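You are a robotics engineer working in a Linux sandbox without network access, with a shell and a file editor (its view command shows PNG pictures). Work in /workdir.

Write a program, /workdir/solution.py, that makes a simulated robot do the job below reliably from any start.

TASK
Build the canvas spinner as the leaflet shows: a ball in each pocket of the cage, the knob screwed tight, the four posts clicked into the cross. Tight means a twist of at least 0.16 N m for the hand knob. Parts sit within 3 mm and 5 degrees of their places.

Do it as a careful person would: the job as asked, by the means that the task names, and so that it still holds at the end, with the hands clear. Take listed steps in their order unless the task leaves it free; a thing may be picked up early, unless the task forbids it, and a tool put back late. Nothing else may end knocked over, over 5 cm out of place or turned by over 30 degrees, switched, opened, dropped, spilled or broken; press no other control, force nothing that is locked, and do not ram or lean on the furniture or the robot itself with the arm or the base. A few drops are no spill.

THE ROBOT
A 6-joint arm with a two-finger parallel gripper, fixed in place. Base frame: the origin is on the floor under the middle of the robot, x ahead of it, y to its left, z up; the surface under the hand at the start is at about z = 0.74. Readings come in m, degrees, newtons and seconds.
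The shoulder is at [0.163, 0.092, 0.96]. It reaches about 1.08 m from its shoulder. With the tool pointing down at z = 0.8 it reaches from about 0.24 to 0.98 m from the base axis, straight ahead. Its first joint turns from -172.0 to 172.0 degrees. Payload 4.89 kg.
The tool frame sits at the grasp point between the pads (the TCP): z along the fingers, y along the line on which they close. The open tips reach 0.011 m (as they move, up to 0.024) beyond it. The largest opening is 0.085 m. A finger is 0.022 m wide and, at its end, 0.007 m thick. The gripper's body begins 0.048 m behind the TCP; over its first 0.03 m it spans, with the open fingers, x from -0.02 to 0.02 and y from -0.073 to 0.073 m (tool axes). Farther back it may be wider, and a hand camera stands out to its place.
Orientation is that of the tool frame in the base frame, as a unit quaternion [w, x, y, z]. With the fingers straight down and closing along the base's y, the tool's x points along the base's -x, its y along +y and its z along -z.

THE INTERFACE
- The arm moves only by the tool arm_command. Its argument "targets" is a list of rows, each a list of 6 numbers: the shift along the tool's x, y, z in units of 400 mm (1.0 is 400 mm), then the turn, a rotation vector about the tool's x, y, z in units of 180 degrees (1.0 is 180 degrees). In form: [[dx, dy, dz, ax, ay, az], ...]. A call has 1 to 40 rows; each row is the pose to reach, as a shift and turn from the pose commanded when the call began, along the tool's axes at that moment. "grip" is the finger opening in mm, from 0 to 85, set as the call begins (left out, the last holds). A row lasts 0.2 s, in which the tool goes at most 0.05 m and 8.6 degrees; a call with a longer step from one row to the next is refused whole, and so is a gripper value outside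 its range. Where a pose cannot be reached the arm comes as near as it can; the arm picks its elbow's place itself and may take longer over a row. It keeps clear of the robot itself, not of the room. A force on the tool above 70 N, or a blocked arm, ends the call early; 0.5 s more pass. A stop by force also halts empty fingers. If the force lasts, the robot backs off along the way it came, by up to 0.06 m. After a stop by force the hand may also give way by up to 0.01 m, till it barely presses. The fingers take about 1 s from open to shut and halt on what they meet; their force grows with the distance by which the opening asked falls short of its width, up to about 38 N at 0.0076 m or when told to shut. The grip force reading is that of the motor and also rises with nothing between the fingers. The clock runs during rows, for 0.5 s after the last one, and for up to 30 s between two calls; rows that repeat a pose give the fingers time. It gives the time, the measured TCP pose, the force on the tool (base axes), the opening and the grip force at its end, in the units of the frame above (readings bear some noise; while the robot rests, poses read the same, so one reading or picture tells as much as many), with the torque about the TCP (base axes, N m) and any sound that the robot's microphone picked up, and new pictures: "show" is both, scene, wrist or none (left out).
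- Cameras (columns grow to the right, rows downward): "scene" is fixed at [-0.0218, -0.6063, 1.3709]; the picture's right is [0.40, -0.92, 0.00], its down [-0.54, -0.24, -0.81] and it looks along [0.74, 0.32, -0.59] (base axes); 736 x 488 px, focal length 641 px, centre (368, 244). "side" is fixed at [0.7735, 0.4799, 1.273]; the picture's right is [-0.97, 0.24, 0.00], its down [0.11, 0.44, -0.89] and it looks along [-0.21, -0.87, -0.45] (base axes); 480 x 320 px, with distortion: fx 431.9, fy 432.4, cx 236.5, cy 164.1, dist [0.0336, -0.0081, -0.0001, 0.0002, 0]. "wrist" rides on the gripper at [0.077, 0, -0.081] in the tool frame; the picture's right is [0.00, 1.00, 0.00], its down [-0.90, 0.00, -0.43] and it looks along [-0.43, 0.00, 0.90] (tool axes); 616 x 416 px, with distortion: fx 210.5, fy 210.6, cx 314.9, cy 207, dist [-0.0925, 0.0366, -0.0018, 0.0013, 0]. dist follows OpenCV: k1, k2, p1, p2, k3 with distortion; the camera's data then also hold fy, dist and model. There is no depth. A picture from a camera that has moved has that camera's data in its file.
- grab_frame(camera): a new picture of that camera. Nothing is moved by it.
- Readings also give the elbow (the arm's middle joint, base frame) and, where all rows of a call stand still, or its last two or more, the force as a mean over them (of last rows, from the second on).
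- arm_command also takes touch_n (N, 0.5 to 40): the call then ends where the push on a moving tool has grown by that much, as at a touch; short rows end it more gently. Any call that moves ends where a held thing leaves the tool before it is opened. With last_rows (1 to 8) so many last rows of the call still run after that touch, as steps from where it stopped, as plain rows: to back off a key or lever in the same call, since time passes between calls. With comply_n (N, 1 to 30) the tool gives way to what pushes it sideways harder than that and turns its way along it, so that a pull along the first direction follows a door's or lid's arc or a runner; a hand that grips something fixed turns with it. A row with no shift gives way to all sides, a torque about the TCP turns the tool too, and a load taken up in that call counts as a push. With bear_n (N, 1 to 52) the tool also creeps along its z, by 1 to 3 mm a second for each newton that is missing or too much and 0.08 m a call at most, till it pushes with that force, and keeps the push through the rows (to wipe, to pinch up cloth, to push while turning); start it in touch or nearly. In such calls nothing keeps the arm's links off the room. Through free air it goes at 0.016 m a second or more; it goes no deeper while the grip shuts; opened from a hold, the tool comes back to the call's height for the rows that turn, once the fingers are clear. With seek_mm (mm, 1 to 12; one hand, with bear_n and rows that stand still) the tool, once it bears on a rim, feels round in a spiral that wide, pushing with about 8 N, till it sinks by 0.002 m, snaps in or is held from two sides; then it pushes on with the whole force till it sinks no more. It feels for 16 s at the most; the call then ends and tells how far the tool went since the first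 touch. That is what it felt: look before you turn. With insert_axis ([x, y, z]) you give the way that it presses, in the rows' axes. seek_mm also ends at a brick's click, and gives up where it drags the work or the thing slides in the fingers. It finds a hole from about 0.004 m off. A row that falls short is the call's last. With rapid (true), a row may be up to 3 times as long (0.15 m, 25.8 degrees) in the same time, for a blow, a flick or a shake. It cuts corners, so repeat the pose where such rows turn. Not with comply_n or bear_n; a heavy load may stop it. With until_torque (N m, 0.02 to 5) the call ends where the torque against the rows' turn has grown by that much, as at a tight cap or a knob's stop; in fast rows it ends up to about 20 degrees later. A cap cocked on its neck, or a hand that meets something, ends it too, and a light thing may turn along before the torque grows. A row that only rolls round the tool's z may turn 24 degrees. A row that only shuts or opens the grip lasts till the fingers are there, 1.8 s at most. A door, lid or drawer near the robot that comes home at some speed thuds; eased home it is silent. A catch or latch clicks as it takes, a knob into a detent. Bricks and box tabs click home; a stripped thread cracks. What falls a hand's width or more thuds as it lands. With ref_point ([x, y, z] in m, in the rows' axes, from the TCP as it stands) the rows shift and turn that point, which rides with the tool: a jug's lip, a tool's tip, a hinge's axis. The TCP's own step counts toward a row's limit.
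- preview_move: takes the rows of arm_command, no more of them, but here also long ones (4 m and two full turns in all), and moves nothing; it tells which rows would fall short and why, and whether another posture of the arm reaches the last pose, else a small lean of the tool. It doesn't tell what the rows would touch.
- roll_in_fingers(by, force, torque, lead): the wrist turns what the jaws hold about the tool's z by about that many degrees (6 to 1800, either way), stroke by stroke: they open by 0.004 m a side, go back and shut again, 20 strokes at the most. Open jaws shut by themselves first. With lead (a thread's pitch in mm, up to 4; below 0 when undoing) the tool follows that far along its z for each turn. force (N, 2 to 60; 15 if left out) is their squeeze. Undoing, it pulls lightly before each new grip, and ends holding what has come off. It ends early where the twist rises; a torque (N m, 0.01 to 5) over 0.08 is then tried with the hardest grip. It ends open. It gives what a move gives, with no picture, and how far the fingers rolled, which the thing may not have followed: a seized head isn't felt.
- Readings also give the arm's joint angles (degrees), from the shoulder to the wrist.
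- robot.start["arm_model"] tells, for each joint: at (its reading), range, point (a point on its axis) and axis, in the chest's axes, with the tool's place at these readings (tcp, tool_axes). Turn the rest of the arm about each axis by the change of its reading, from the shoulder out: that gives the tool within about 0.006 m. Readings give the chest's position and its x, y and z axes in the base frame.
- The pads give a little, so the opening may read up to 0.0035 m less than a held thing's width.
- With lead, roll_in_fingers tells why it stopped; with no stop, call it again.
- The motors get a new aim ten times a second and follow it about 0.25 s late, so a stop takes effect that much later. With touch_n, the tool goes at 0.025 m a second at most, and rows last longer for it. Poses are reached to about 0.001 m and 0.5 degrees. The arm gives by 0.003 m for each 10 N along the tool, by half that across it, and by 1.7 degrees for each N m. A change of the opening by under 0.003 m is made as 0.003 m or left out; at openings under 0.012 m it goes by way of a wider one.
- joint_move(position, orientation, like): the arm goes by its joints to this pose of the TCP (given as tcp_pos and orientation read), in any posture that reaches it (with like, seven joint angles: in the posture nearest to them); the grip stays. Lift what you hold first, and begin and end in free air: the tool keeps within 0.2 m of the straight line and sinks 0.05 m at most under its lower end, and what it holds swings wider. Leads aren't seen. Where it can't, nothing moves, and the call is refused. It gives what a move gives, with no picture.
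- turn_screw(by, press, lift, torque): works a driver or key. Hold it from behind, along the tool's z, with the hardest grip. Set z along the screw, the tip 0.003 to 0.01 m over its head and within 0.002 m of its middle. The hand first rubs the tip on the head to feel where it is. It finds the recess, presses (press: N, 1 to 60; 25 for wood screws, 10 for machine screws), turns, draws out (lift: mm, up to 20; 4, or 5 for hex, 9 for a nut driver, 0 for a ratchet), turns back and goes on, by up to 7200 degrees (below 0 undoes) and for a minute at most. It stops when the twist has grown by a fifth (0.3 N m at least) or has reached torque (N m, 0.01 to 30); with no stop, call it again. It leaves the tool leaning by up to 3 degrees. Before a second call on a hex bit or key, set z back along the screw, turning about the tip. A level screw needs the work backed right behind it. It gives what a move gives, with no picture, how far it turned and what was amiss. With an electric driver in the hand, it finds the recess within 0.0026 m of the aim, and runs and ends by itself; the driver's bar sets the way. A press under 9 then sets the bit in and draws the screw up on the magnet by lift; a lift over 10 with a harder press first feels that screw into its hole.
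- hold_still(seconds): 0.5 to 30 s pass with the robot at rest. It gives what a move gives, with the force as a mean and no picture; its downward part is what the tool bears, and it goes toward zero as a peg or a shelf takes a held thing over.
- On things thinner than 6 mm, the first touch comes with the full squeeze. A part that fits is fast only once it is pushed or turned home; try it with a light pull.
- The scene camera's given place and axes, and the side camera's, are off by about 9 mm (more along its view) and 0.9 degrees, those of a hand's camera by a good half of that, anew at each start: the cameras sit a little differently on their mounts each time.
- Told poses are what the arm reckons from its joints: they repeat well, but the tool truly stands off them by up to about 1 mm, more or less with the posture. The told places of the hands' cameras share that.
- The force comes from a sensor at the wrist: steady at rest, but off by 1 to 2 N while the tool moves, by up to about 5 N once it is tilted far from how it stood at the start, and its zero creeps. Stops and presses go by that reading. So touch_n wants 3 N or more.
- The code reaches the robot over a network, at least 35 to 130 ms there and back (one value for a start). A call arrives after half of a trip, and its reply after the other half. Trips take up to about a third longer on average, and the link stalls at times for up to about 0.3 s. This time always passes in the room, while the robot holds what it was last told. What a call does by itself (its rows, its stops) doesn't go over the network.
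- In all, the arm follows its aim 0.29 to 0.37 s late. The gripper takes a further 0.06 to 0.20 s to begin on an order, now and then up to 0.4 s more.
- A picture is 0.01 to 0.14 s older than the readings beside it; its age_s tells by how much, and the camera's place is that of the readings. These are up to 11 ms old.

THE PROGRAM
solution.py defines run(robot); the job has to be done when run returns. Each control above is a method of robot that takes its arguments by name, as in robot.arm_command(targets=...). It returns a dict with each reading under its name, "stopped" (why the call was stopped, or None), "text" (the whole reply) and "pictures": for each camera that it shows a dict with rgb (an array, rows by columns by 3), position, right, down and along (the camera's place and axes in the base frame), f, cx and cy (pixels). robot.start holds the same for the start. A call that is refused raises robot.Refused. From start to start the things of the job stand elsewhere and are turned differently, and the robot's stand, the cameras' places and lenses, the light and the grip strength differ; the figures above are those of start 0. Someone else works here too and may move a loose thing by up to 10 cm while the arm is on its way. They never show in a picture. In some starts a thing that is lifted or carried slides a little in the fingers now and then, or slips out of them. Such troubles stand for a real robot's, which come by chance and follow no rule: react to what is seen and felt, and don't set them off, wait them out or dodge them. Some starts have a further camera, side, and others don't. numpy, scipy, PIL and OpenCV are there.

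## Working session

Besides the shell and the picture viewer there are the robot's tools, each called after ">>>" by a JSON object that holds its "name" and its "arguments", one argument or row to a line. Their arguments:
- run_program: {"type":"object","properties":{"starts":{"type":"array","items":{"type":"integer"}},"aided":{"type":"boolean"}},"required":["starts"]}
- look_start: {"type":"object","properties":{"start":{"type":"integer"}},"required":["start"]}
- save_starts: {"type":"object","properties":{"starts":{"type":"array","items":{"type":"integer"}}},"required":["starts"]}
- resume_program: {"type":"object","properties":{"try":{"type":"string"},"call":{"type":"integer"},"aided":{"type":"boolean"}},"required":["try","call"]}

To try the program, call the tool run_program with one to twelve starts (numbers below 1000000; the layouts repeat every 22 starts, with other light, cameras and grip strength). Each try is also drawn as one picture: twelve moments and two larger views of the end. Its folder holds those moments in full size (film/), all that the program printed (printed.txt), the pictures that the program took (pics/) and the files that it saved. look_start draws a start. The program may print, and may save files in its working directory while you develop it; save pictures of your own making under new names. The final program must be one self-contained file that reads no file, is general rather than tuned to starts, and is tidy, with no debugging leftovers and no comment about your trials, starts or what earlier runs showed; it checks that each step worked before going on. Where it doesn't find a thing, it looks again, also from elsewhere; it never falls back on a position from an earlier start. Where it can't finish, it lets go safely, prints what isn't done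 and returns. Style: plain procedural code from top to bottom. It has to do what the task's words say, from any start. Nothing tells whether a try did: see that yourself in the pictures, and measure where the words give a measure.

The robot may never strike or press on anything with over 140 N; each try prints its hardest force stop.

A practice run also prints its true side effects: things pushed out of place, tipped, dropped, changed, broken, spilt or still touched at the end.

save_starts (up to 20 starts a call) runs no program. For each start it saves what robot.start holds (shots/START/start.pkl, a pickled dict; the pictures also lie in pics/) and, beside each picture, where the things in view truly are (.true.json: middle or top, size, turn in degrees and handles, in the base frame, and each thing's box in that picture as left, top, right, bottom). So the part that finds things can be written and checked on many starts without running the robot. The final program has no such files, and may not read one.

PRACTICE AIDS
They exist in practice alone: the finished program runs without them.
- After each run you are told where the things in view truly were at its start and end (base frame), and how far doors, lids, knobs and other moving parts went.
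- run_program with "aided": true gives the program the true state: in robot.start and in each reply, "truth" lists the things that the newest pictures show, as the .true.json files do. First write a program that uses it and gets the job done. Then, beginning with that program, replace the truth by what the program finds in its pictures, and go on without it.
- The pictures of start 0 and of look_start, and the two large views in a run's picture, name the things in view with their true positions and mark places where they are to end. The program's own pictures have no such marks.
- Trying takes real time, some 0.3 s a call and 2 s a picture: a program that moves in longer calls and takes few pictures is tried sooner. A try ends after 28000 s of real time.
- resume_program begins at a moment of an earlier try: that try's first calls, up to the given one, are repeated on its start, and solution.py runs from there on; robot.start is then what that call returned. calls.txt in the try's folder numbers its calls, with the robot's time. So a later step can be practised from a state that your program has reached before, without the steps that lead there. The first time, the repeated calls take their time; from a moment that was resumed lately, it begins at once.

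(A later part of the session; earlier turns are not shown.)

View /workdir/v/a.png

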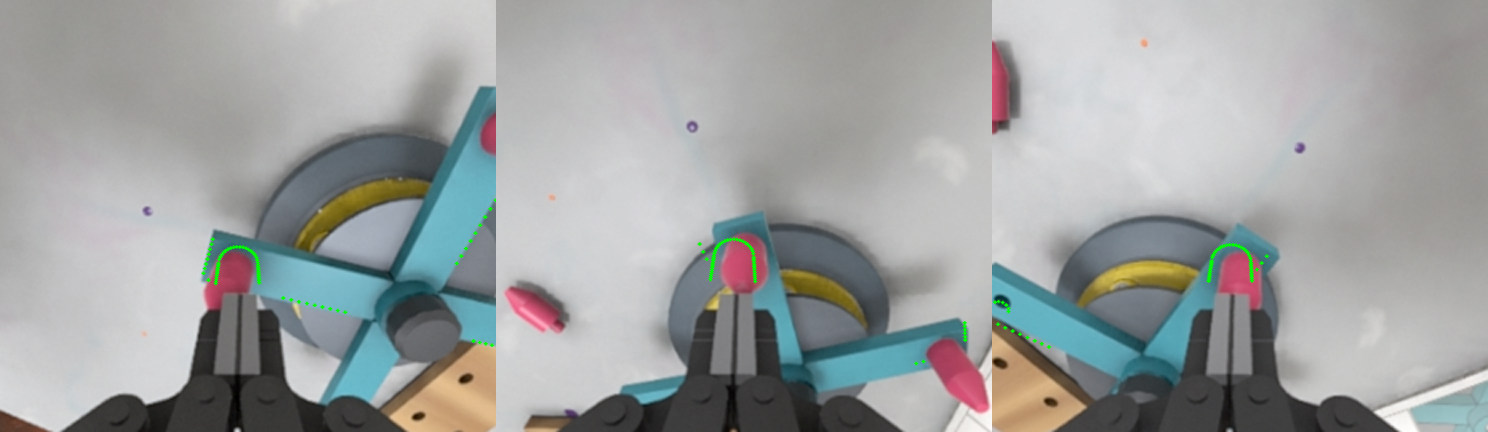

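```bash
cd /workdir && ls && wc -l src/*.py && cat src/80_steps.py
```

```text
__pycache__
ba1.npy
ba1.py
build.sh
core.py
dbg.py
dev.py
ed.py
faults.py
m8.npy
mk.sh
mkf.sh
mont.py
pics
rep.py
runs
shots
solution.py
src
start0
t1.py
t2.py
t3.py
tr.py
tr2.py
v
vis.py
x1.py
x2.py
x3.py
x4.py
x5.py
xlib.py
xx.py
  117 src/10_head.py
  173 src/20_arm.py
  283 src/30_see.py
   69 src/40_find.py
  119 src/45_relief.py
  165 src/50_small.py
  290 src/60_plan.py
  212 src/70_track.py
  318 src/80_steps.py
   51 src/90_main.py
 1797 total


# ---------------------------------------------------------------- taking and setting down

SURE = {'cage': 0.6, 'cross': 0.6, 'ball': 0.6, 'knob': 0.6, 'post': 0.5, 'board': 0.6}
# How far a held part may have slid: along the tool's x, y and z, and round them.
SLIDE = np.array([3 * MM, 0.3 * MM, 3 * MM, 0.3 * DEG, 4 * DEG, 0.3 * DEG])
SEARCH = np.vstack([np.zeros(3), circle(0.8 * MM, 6), circle(1.55 * MM, 12), circle(2.4 * MM, 12)])


def look_at(bot, part):
    """Fits a loose part and its neighbours to a near view."""
    views = [look(bot)]
    seen = refit(part, views)
    if part['kind'] == 'post' and abs(part['R'][2, 2]) < 0.01:
        seen = best_fit([seen, lying_post(middle_of(seen), azimuth_of(-seen['R'][:, 2]))], views, LYING)
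    if seen['match'] < SURE[part['kind']] or seen['count'] < 15:
        bot['false'].append(middle_of(part))
        raise Setback('the %s is not where it was seen' % part['kind'])
    part.update(seen)
    for other in others(bot, part):
        if not other['home'] and flat_gap(other['p'], part['p']) < (0.2 if other['kind'] == 'board' else 0.07):
            seen = refit(other, views)
            if seen['match'] > 0.7 and seen['count'] > 30:
                other.update(seen)


def pick_up(bot, plan):
    """Takes a part as planned, guided by a near look."""
    part = plan['part']
    go_over(bot, plan['p'], plan['R'], grip=round(plan['opening'] / MM))
    look_at(bot, part)
    grasp = best_grasp(bot, obstacles(bot, others(bot, part)), part, plan['goals'], not plan['aside'])
    if grasp['cost'] == np.inf:
        return
    go_over(bot, grasp['p'], grasp['R'], grip=round(grasp['opening'] / MM))
    if feel(bot, grasp['p'], step=3 * MM):
        if bot['p'][2] > grasp['p'][2] + 2.5 * MM:
            raise Setback('the fingers met something over the %s' % part['kind'])
        line(bot, bot['p'] + MM * UP)
    seen = refit(part, [look(bot)])
    shift = np.linalg.norm(middle_of(seen) - middle_of(part))
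    if seen['count'] >= 30 and (shift > 4 * MM or seen['match'] < SURE[part['kind']] - 0.2):
        raise Setback('the %s has moved' % part['kind'])
    if abs(set_grip(bot, 0) - grasp['width']) > 2.5 * MM:
        raise Setback('the fingers did not close on the %s' % part['kind'])
    p, R = tool_pose(bot['reply'])
    side = R[:, 1]
    part['p'] = part['p'] - side * ((grasp['centre'] - p) @ side)
    hold = hold_of(part, p, R)
    bot.update(held=part, hold=hold, width=grasp['width'], origin=carried(hold, p, R))
    line(bot, bot['p'] + 0.02 * UP, step=0.008)
    check_hold(bot)


def draw_out(bot, part):
    """Draws a small part that the fingers can't get round to a place where they can."""
    plan = plan_draw(bot, part)
    if plan['cost'] == np.inf:
        raise Setback('there is no room to take the %s' % part['kind'])
    go_over(bot, plan['start'], plan['R'], grip=30)
    before = part['p']
    look_at(bot, part)
    start, end = (plan[place] + part['p'] - before for place in ('start', 'end'))
    go_over(bot, start, plan['R'], grip=0)
    if not feel(bot, start - 5 * MM * UP, step=2 * MM) or bot['p'][2] > start[2] + 4 * MM:
        raise Setback('the finger tips did not come down on the %s' % part['kind'])
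    line(bot, bot['p'] - 1.2 * MM * UP)
    line(bot, at_height(end, bot['p'][2]), step=2 * MM, rest=3)
    line(bot, bot['p'] + 5 * MM * UP, step=MM)
    rise(bot)
    part['p'] = part['p'] + plan['way']


def check_hold(bot):
    if abs(bot['reply']['opening'] - bot['width']) > 3 * MM:
        raise Setback('the %s slipped out of the fingers' % bot['held']['kind'])


def look_at_held(bot, view):
    """Measures how the held part sits in the fingers."""
    check_hold(bot)
    part = bot['held']
    if part['kind'] == 'ball':
        return
    spread = SLIDE.copy()
    if part['kind'] in ('cage', 'cross'):
        spread[5] = 5 * DEG
    seen = fit(part, [view], spread, (10, 6, 4, 3, 2, 2), view['tool'][1])
    if seen['match'] < 0.4:
        raise Setback('the %s is not seen in the fingers' % part['kind'])
    part.update(seen)
    bot['hold'] = hold_of(part, *view['tool'])


def pose_for(bot, goals):
    """The best of the goals for the held part, and the tool's pose for it."""
    goal = best_goal(bot, obstacles(bot, others(bot, bot['held'])), bot['hold'], bot['width'], goals)
    if goal['cost'] == np.inf:
        raise Setback('there is no room for the %s as it is held' % bot['held']['kind'])
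    return (goal, *tool_for(bot['hold'], goal))


def let_go(bot):
    """Opens the fingers a little and takes the hand up and away."""
    bot['held'] = None
    set_grip(bot, min(0.085, bot['reply']['opening'] + 9 * MM))
    line(bot, bot['p'] + 0.02 * UP, step=0.008)
    rise(bot)


def set_down(bot, goals):
    """Sets the held part down on a free place, or else where it came from."""
    part = bot['held']
    maps = obstacles(bot, others(bot, part))
    if best_goal(bot, maps, bot['hold'], bot['width'], goals)['cost'] == np.inf:
        goal, (p, R) = bot['origin'], tool_for(bot['hold'], bot['origin'])
    else:
        goal, p, R = pose_for(bot, goals)
    go_over(bot, p, R)
    feel(bot, p - 2 * MM * UP, step=2 * MM)
    check_hold(bot)
    if bot['p'][2] > p[2] + 0.012:
        raise Setback('the place for the %s is not free' % part['kind'])
    let_go(bot)
    part.update({key: goal.get('lies', goal)[key] for key in ('p', 'R')})


# ---------------------------------------------------------------- building

def line_up(bot, goal):
    """Looks at the spinner and at the held part, and gives the tool's pose that seats the part."""
    kind = bot['held']['kind']
    view = look(bot)
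    look_at_held(bot, view)
    view['in the way'] = [part for part in view['in the way'] if part['home']] + [dict(bot['held'])]
    if not follow_spinner(bot, [view]):
        raise Setback('the spinner is not where it was seen')
    return tool_for(bot['hold'], dict(goal, p=nearest_seat(bot, kind, goal['p'])))


def lower(bot, p, slack):
    """Lowers the held part to its seat, feeling round for the way in where it is stopped short."""
    for offset in SEARCH:
        line(bot, at_height(p + offset, bot['p'][2] + 1.5 * MM))
        touched = feel(bot, p + offset - 4 * MM * UP, 3.0, MM)
        check_hold(bot)
        if not touched:
            break
        if bot['p'][2] < p[2] + slack:
            return
    raise Setback('the %s did not go into its place' % bot['held']['kind'])


def press(bot, most):
    """Pushes down till a click is heard, then eases off. Tells whether it clicked."""
    bot['sounds'].clear()
    rest = line(bot, bot['p'], rest=2)['mean force'][2]
    top, sunk = bot['p'][2], 0.0
    while not any(bot['sounds']) and sunk < 0.03:
        reply = line(bot, bot['p'] - 1.5 * MM * UP, rest=2)
        sunk += 1.5 * MM
        if reply['stopped'] or reply['mean force'][2] - rest > most or bot['p'][2] < top - 4.5 * MM:
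            break
    clicked = any('snap' in sound or 'click' in sound for sound in bot['sounds'])
    if not bot['reply']['stopped']:
        line(bot, bot['p'] + sunk * UP, step=4 * MM, rest=2)
    return clicked


def screw_down(bot):
    """Turns the knob between the fingers till it is tight. Tells whether it is."""
    bot['held'] = None
    for _ in range(6):
        reply = note_reply(bot, bot['robot'].roll_in_fingers(by=720, force=15, torque=0.27, lead=1.25))
        stop = reply['stopped'] or ''
        if 'torque asked for' in stop and abs(reply['fingers rolled']) < 30:
            return True
        if (stop and 'twist' not in stop) or bot['p'][2] - finger_reach(0.028) < TABLE + 66 * MM:
            break
    return False


def inspect(bot, kind):
    """Looks down on the spinner to see which parts of a kind are in their places."""
    foot = the(bot, 'foot')['p']
    R = upright(azimuth_of(turn(-swing(-UP, bot['R'][:, 2])) @ bot['R'][:, 0]))
    if not reachable(bot['arm'], at_height(foot, TABLE + 0.17) - 0.04 * R[:, 0], R):
        R = rolled(bot['arm'], foot, 0.0)
    go_to(bot, at_height(foot, TABLE + 0.17) - 0.04 * R[:, 0], R)
    views = [look(bot)]
    if not follow_spinner(bot, views):
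        raise Setback('the spinner is not where it was seen')
    count = len(at_home(bot, kind))
    check_seats(bot, views, kind)
    if len(at_home(bot, kind)) < count:
        raise Setback('a %s is not in its place' % kind)


def build_in(bot, goals):
    """Brings the held part to its seat, makes it fast and checks the result."""
    part = bot['held']
    kind = part['kind']
    goal, p, R = pose_for(bot, goals)
    go_over(bot, p, R)
    p, R = line_up(bot, goal)
    if np.linalg.norm(turn_vector(R @ bot['R'].T)) > 3 * DEG or flat_gap(p, bot['p']) > 5 * MM:
        go_over(bot, p, R)
        p, R = line_up(bot, goal)
    if kind == 'knob':
        if angle_between(R[:, 2], -UP) > 5 * DEG or flat_gap(p, goal['p']) > 2 * MM:
            raise Setback('the knob sits askew in the fingers')
    line(bot, at_height(p, bot['p'][2]), R)
    if kind == 'post':
        if feel(bot, p + (PEG + 8 * MM) * UP, step=3 * MM):
            raise Setback('the post met something over its hole')
        p, R = line_up(bot, goal)
        line(bot, at_height(p, bot['p'][2]), R)
    lower(bot, p, {'knob': 2 * MM, 'post': 4 * MM}.get(kind, 9 * MM))
    if spinner_gone(bot, look(bot)):
        raise Setback('the spinner has moved away under the %s' % kind)
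    seat = nearest_seat(bot, kind, part['p'])
    part['fast'] = screw_down(bot) if kind == 'knob' else kind != 'post' or press(bot, 50)
    let_go(bot)
    part.update(p=seat, R=turn(azimuth_of(part['R'][:, 0]) * UP), home=True)
    inspect(bot, kind)


def make_fast(bot, part):
    """Tightens the knob, or presses a post home, that sits in its place but is not yet fast."""
    maps = obstacles(bot, others(bot, part))
    if part['kind'] == 'knob':
        width, tip = GRIPS['knob'][0] * MM, at_height(part['p'], TABLE + 72 * MM)
    else:
        width, tip = 0.0, part['p'] + POST_TOP * UP
    poses = [{'p': tip + finger_reach(width) * UP, 'R': upright(azimuth), 'cost': 0} for azimuth in range(6)]
    pose = cheapest(poses, lambda pose: crowding(bot, maps, pose['p'], pose['R'], hand_points(width, 1.5 * width)))
    if pose['cost'] == np.inf:
        raise Setback('there is no room over the %s' % part['kind'])
    go_over(bot, pose['p'], pose['R'], grip=round(1.5 * width / MM))
    before = part['p']
    if not follow_spinner(bot, [look(bot)]):
        raise Setback('the spinner is not where it was seen')
    p = pose['p'] + part['p'] - before
    line(bot, at_height(p, bot['p'][2]))
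    if part['kind'] == 'knob':
        part['fast'] = not feel(bot, p) and screw_down(bot)
    elif feel(bot, p - 3 * MM * UP):
        clicked = press(bot, 55)
        part['fast'] = clicked or bot['p'][2] < p[2] + 2 * MM
    let_go(bot)
    if not part['fast']:
        raise Setback('the %s is not fast' % part['kind'])


def fetch(bot, kind):
    """Takes the next loose part and builds it in; an awkward one is first brought to where it is easier to take."""
    loose = sorted((part for part in bot['parts'] if part['kind'] == kind and not part['home']),
                   key=lambda part: -part.get('sure', 1))[:NEEDED[kind] - len(at_home(bot, kind))]
    if not loose:
        raise Setback('no loose %s is seen' % kind)
    goals = building_goals(bot, kind)
    plan = min((plan_pick(bot, part, goals) for part in loose),
               key=lambda plan: plan['cost'] - 6 * plan['aside'] - 8 * plan['part'].get('sure', 1))
    if plan['cost'] < np.inf:
        pick_up(bot, plan)
    elif kind in SMALL:
        draw_out(bot, plan['part'])
    else:
        raise Setback('there is no room to take the %s' % kind)
    if bot['held']:
        (set_down if plan['aside'] else build_in)(bot, plan['goals'])


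def advance(bot, kind):
    """Does the next thing that is needed for a kind of part."""
    slack = [part for part in at_home(bot, kind) if kind in ('knob', 'post') and not part['fast']]
    if bot['held']:
        build_in(bot, building_goals(bot, kind))
    elif slack:
        make_fast(bot, slack[0])
    else:
        fetch(bot, kind)


def done(bot, kind):
    return sum(kind not in ('knob', 'post') or part['fast'] for part in at_home(bot, kind)) >= NEEDED[kind]


def free_hand(bot):
    """Sets down what the hand holds, on a free place."""
    part = bot['held']
    set_down(bot, resting_goals(bot, obstacles(bot, others(bot, part)), part))


def back_off(bot):
    """Forgets a part that has slipped out, frees the fingers unless they hold one, and takes the hand up."""
    if bot['held'] and abs(bot['reply']['opening'] - bot['width']) > 3 * MM:
        bot['parts'] = others(bot, bot['held'])
        bot['held'] = None
    if not bot['held'] and bot['reply']['grasp_force'] > 5:
        set_grip(bot, min(0.085, bot['reply']['opening'] + 9 * MM))
    rise(bot)


def recover(bot, kind, setbacks):
    """Looks round again after a setback; after several in a row, also from other places."""
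    back_off(bot)
    foot = the(bot, 'foot')['p']
    if bot['held']:
        take_stock(bot, look_round(bot, foot, 0.24, -0.05), kind)
        if setbacks < 2 and flat_gap(foot, the(bot, 'foot')['p']) > 3 * MM:
            return
        free_hand(bot)
    if setbacks > 2:
        foot = within_reach(bot, foot + 0.22 * heading(azimuth_of(foot) + setbacks * np.pi / 2), 0.8)
    set_grip(bot, 0.085)
    take_stock(bot, look_round(bot, foot, 0.24, 0.08), kind)
```

```bash
cd /workdir && cat src/10_head.py src/20_arm.py src/90_main.py
```

```text
"""Builds the canvas spinner: cage, five balls, cross, knob and four posts, in the leaflet's order.

Lengths are in metres and angles in radians unless a name says otherwise. A pose is a pair
(position, rotation matrix). A part is a dict with its kind and the pose of its own frame, whose
z is the part's axis.
"""
import functools
import itertools

import cv2
import numpy as np
from scipy import ndimage
from scipy.spatial import cKDTree
from scipy.spatial.transform import Rotation

MM = 0.001
DEG = np.pi / 180
UP = np.array([0.0, 0.0, 1.0])
TABLE = 0.74

# Sizes of the parts. Profiles run from the bottom to the top as (radius, height).
BALL_RADIUS, KNOB_RADIUS = 9.5 * MM, 14.7 * MM
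BOARD = np.array([90, 250, 13]) * MM
PLATFORM_TOP, STUD_TOP = 22 * MM, 76.7 * MM
CAGE_PLATE, POCKET_CIRCLE = 6 * MM, 40 * MM
ARM_TOP, HOLE_CIRCLE = 14 * MM, 86 * MM
PEG, POST_TOP, POST_RADIUS = 9 * MM, 45 * MM, 9 * MM
PROFILES = {
    'foot': np.array([(0, 0), (74.6, 0), (75, 10.5), (58, 20), (0, 20)]) * MM,
    'knob': np.array([(0, -7), (14.7, -7), (14.7, 4), (11.5, 7), (0, 7)]) * MM,
    'post': np.array([(0, 0), (2.8, 0), (3.8, 1), (3.8, 9), (8.85, 9), (8.85, 31), (2.7, 45), (0, 45)]) * MM,
}
PLATFORM_RADIUS = 55.2 * MM
SEAT_HEIGHTS = {'cage': 22 * MM, 'cross': 41 * MM, 'knob': 80.3 * MM}
NEEDED = {'cage': 1, 'ball': 5, 'cross': 1, 'knob': 1, 'post': 4}
SOLIDS = dict(
    PROFILES,
    foot=np.array([(75, 0), (75, 10.5), (58, 20), (55, 22), (6, 22), (6, 76.7), (0, 76.7)]) * MM,
    cage=np.array([(55, 0), (55, 6), (13, 6), (13, 17), (0, 17)]) * MM,
    cross=np.array([(52, 0), (52, 6), (16, 6), (16, 24), (0, 24)]) * MM,
    ball=BALL_RADIUS * np.array([(np.sin(a), -np.cos(a)) for a in np.linspace(0, np.pi, 13)]))


class Setback(Exception):
    """A step did not go as planned; the robot has to look round and try again."""


# ---------------------------------------------------------------- geometry

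def unit(v):
    v = np.asarray(v, float)
    return v / np.maximum(np.linalg.norm(v, axis=-1, keepdims=True), 1e-12)


def turn(rotation_vector):
    return Rotation.from_rotvec(rotation_vector).as_matrix()


def turn_vector(matrix):
    return Rotation.from_matrix(matrix).as_rotvec()


def heading(azimuth):
    azimuth = np.asarray(azimuth, float)
    return np.stack([np.cos(azimuth), np.sin(azimuth), np.zeros_like(azimuth)], -1)


def azimuth_of(v):
    return np.arctan2(v[..., 1], v[..., 0])


def wrap(angle, period=2 * np.pi):
    return (angle + period / 2) % period - period / 2


def angle_between(a, b):
    return np.arccos(np.clip(unit(a) @ unit(b), -1, 1))


def swing(a, b):
    """The shortest rotation vector that takes direction a to direction b."""
    return unit(np.cross(a, b)) * angle_between(a, b)


def flat_gap(a, b):
    return np.linalg.norm((np.asarray(a) - b)[..., :2], axis=-1)


def at_height(p, z):
    return np.array([p[0], p[1], z])


def circle(radius, count):
    return radius * heading(np.arange(count) * 2 * np.pi / count)


def upright(azimuth):
    """The tool pointing down, its camera toward the azimuth."""
    x = heading(azimuth)
    return np.column_stack([x, np.cross(-UP, x), -UP])


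def make_part(kind, p, R=None):
    return {'kind': kind, 'p': np.array(p, float), 'R': np.eye(3) if R is None else R, 'home': False}


def points_of(part, local):
    return np.asarray(local) @ part['R'].T + part['p']


def the(bot, kind):
    return next(part for part in bot['parts'] if part['kind'] == kind)


def at_home(bot, kind):
    """The parts of a kind that are built in."""
    return [part for part in bot['parts'] if part['kind'] == kind and part['home']]

# ---------------------------------------------------------------- the arm

def arm_sizes(start):
    """Link lengths of the arm, from its model."""
    model = start['arm_model']
    base, shoulder, _, elbow, wrist1, wrist2, _ = np.array(model['point'])
    side = np.array(model['axis'][1])
    tcp = np.array(model['tcp'])
    wrist = wrist2 + np.array(model['axis'][5]) * ((tcp - wrist2) @ model['axis'][5])
    return {'shoulder': base + start['chest position'],
            'offset': (tcp - base) @ side,
            'upper': np.linalg.norm(np.cross(elbow - shoulder, side)),
            'fore': np.linalg.norm(np.cross(wrist1 - elbow, side)),
            'wrist': np.linalg.norm(np.cross(wrist - wrist1, side)),
            'hand': np.linalg.norm(tcp - wrist)}


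def posture(arm, p, R):
    """Where the arm's joints lie for a tool pose, and how near they are to their ends."""
    z = R[:, 2]
    wrist = p - arm['hand'] * z
    out = wrist - arm['shoulder']
    first = azimuth_of(out) - np.arcsin(min(1.0, arm['offset'] / np.hypot(*out[:2])))
    side = heading(first + np.pi / 2)
    link = unit(np.cross(z, side))
    knuckle = wrist - arm['wrist'] * link
    fore_end = knuckle - arm['offset'] * side
    span = np.linalg.norm(fore_end - arm['shoulder'])
    along = (fore_end - arm['shoulder']) / span
    ahead = (span ** 2 + arm['upper'] ** 2 - arm['fore'] ** 2) / (2 * span)
    rise = np.sqrt(max(0.0, arm['upper'] ** 2 - ahead ** 2))
    return {'joints': [wrist, knuckle, fore_end,
                       arm['shoulder'] + ahead * along + rise * np.cross(along, side)],
            'spare': arm['upper'] + arm['fore'] - span, 'span': span, 'along': along,
            'bend': angle_between(z, side),
            'roll': np.arctan2(np.cross(-link, R[:, 0]) @ z, -link @ R[:, 0])}


def reachable(arm, p, R, spare=12 * MM):
    joints = posture(arm, p, R)
    return (joints['spare'] > spare and joints['span'] > 0.26 and abs(joints['roll']) < 165 * DEG
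            and abs(joints['bend'] - np.pi / 2) < 62 * DEG)


def rolled(arm, p, roll):
    """The tool pointing down at a place, with the last joint at the given angle."""
    return upright(posture(arm, p, upright(0))['roll'] - roll)


def finger_reach(opening):
    """How far the finger tips stand beyond the TCP."""
    return np.sqrt((57.15 * MM) ** 2 - (opening / 2 - 6.3 * MM) ** 2) - 33 * MM


def tool_pose(reply):
    w, x, y, z = reply['orientation']
    return np.array(reply['tcp_pos'], float), Rotation.from_quat([x, y, z, w]).as_matrix()


def hold_of(part, p, R):
    """A part's pose in the tool's frame. A ball counts as upright when the tool is; the knob's y is the tool's."""
    axes = upright(0).T if part['kind'] == 'ball' else R.T @ part['R']
    if part['kind'] == 'knob':
        x = unit(np.cross([0, 1, 0], axes[:, 2]))
        axes = np.column_stack([x, np.cross(axes[:, 2], x), axes[:, 2]])
    return R.T @ (part['p'] - p), axes


def carried(hold, p, R):
    return {'p': p + R @ hold[0], 'R': R @ hold[1]}


def tool_for(hold, goal):
    """The tool's pose that brings a held part to the goal."""
    R = goal['R'] @ hold[1].T
    return goal['p'] - R @ hold[0], R


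def note_reply(bot, reply, aim=None):
    """Keeps the reply and follows the commanded pose; aim is that pose where it is known."""
    bot['reply'] = reply
    bot['sounds'].append(str(reply.get('heard') or ''))
    p, R = tool_pose(reply)
    if aim is not None and not reply['stopped']:
        slack = turn_vector(R @ aim[1].T)
        if np.linalg.norm(p - aim[0]) < 1.5 * MM and np.linalg.norm(slack) < 0.6 * DEG:
            p, R = aim[0] + 0.2 * (p - aim[0]), turn(0.2 * slack) @ aim[1]
    bot['p'], bot['R'] = p, R
    if bot['held']:
        bot['held'].update(carried(bot['hold'], *tool_pose(reply)))
    return reply


def command(bot, poses, **options):
    p0, R0 = bot['p'], bot['R']
    rows = [np.r_[R0.T @ (p - p0) / 0.4, turn_vector(R0.T @ R) / np.pi].tolist() for p, R in poses]
    return note_reply(bot, bot['robot'].arm_command(targets=rows, **options), poses[-1])


def line(bot, p, R=None, step=0.03, rest=1, **options):
    """One straight move of the tool."""
    p0, R0 = bot['p'], bot['R']
    twist = np.zeros(3) if R is None else turn_vector(R @ R0.T)
    count = int(max(1, np.ceil(np.linalg.norm(p - p0) / step), np.ceil(np.linalg.norm(twist) / (7 * DEG))))
    count = min(count, 40 - rest)
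    shares = [k / count for k in range(1, count + 1)] + [1.0] * rest
    return command(bot, [(p0 + s * (p - p0), turn(s * twist) @ R0) for s in shares], **options)


def feel(bot, p, force=4.0, step=1.5 * MM):
    """Moves straight toward p until something is touched. Tells whether it was."""
    p0, R0 = bot['p'], bot['R']
    reply = line(bot, p, step=step, rest=0, touch_n=force)
    if 'as was asked' not in (reply['stopped'] or ''):
        return bool(reply['stopped'])
    way = unit(p - p0)
    bot['p'], bot['R'] = p0 + way * ((bot['p'] - p0) @ way), R0
    return True


def set_grip(bot, opening):
    """Moves the fingers alone, and gives the opening that they come to."""
    aim = bot['p'], bot['R']
    command(bot, [aim], grip=round(opening / MM, 1))
    return bot['reply']['opening']


def turning_path(arm, start, goal, count):
    """Orientations between two poses, the way round that the last joint allows."""
    (p0, R0), (p1, R1) = start, goal
    lean0, lean1 = swing(-UP, R0[:, 2]), swing(-UP, R1[:, 2])
    az0, az1 = azimuth_of(turn(-lean0) @ R0[:, 0]), azimuth_of(turn(-lean1) @ R1[:, 0])
    wanted = posture(arm, p1, R1)['roll'] - posture(arm, p0, R0)['roll']
    wanted -= wrap(azimuth_of(p1 - arm['shoulder']) - azimuth_of(p0 - arm['shoulder']))
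    change = wrap(az1 - az0 + wanted) - wanted
    return [turn(lean0 + s * (lean1 - lean0)) @ upright(az0 + s * change)
            for s in np.linspace(0, 1, count)]


def route(arm, start, goal, height):
    """Poses that rise, cross at the given height and come down, drawn in where the arm is too short."""
    corners = [start[0], goal[0]]
    turns = turning_path(arm, start, goal, 60)
    poses = [(p, start[1]) for p in np.linspace(start[0], at_height(start[0], max(height, start[0][2])), 20)]
    poses += zip(np.linspace(*[at_height(c, max(height, c[2])) for c in corners], 60), turns)
    poses += [(p, goal[1]) for p in np.linspace(at_height(goal[0], max(height, goal[0][2])), goal[0], 20)]
    least = min(12 * MM, posture(arm, *start)['spare'], posture(arm, *goal)['spare'])
    drawn = []
    for p, R in poses:
        joints = posture(arm, p, R)
        drawn.append((p - max(0.0, least - joints['spare']) * unit(joints['along'] * [1, 1, 0]), R))
    return drawn


def follow(bot, poses, step=0.04, **options):
    """Runs through closely spaced poses in even rows. Tells whether it came to the end."""
    moves = [max(np.linalg.norm(b[0] - a[0]) / step, np.linalg.norm(turn_vector(b[1] @ a[1].T)) / (7.5 * DEG))
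             for a, b in zip(poses, poses[1:])]
    clock = np.r_[0, np.cumsum(moves)] + 1e-9 * np.arange(len(poses))
    rows = []
    for share in np.interp(np.linspace(0, clock[-1], int(clock[-1]) + 2)[1:], clock, np.arange(len(poses))):
        k = min(int(share), len(poses) - 2)
        (pa, Ra), (pb, Rb) = poses[k], poses[k + 1]
        rows.append((pa + (share - k) * (pb - pa), turn((share - k) * turn_vector(Rb @ Ra.T)) @ Ra))
    rows.append(rows[-1])
    while rows:
        turned = [np.linalg.norm(turn_vector(R @ bot['R'].T)) > 160 * DEG for _, R in rows[:40]]
        count = turned.index(True) if True in turned else len(turned)
        batch, rows = rows[:count], rows[count:]
        if command(bot, batch, **options)['stopped']:
            return False
    return True


def build(bot, kind):
    """Builds in all parts of one kind, looking round anew after each setback. Tells whether that worked."""
    setbacks, upset = 0, False
    for _ in range(10 + 6 * NEEDED[kind]):
        count = len(at_home(bot, kind))
        try:
            if upset:
                recover(bot, kind, setbacks)
            if not done(bot, kind):
                advance(bot, kind)
            upset = False
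        except (Setback, bot['robot'].Refused) as reason:
            print('Setback:', reason)
            bot['mishaps'].append((bot['p'], bot['R']))
            setbacks, upset = setbacks + 1, True
        if done(bot, kind) and not upset:
            return True
        if len(at_home(bot, kind)) > count and not upset:
            setbacks = 0
        if setbacks > 8:
            break
    return False


def withdraw(bot):
    """Sets down whatever the hand still holds, and takes the hand clear of the work."""
    try:
        back_off(bot)
        if bot['held']:
            free_hand(bot)
    except (Setback, bot['robot'].Refused):
        feel(bot, at_height(bot['p'], TABLE + 0.03), step=5 * MM)
        let_go(bot)
    rise(bot, 0.22)


def run(robot):
    bot = {'robot': robot, 'arm': arm_sizes(robot.start), 'mount': np.zeros(6), 'chart': None,
           'parts': [], 'held': None, 'sounds': [], 'false': [np.zeros(3)], 'mishaps': []}
    note_reply(bot, robot.start)
    left = list(NEEDED)
    try:
        survey(bot, robot.start)
        while left and build(bot, left[0]):
            left.pop(0)
    except (Setback, robot.Refused) as reason:
        print('Setback:', reason)
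    withdraw(bot)
    print('Not done: ' + ', '.join(left) if left else 'The spinner is built.')
```

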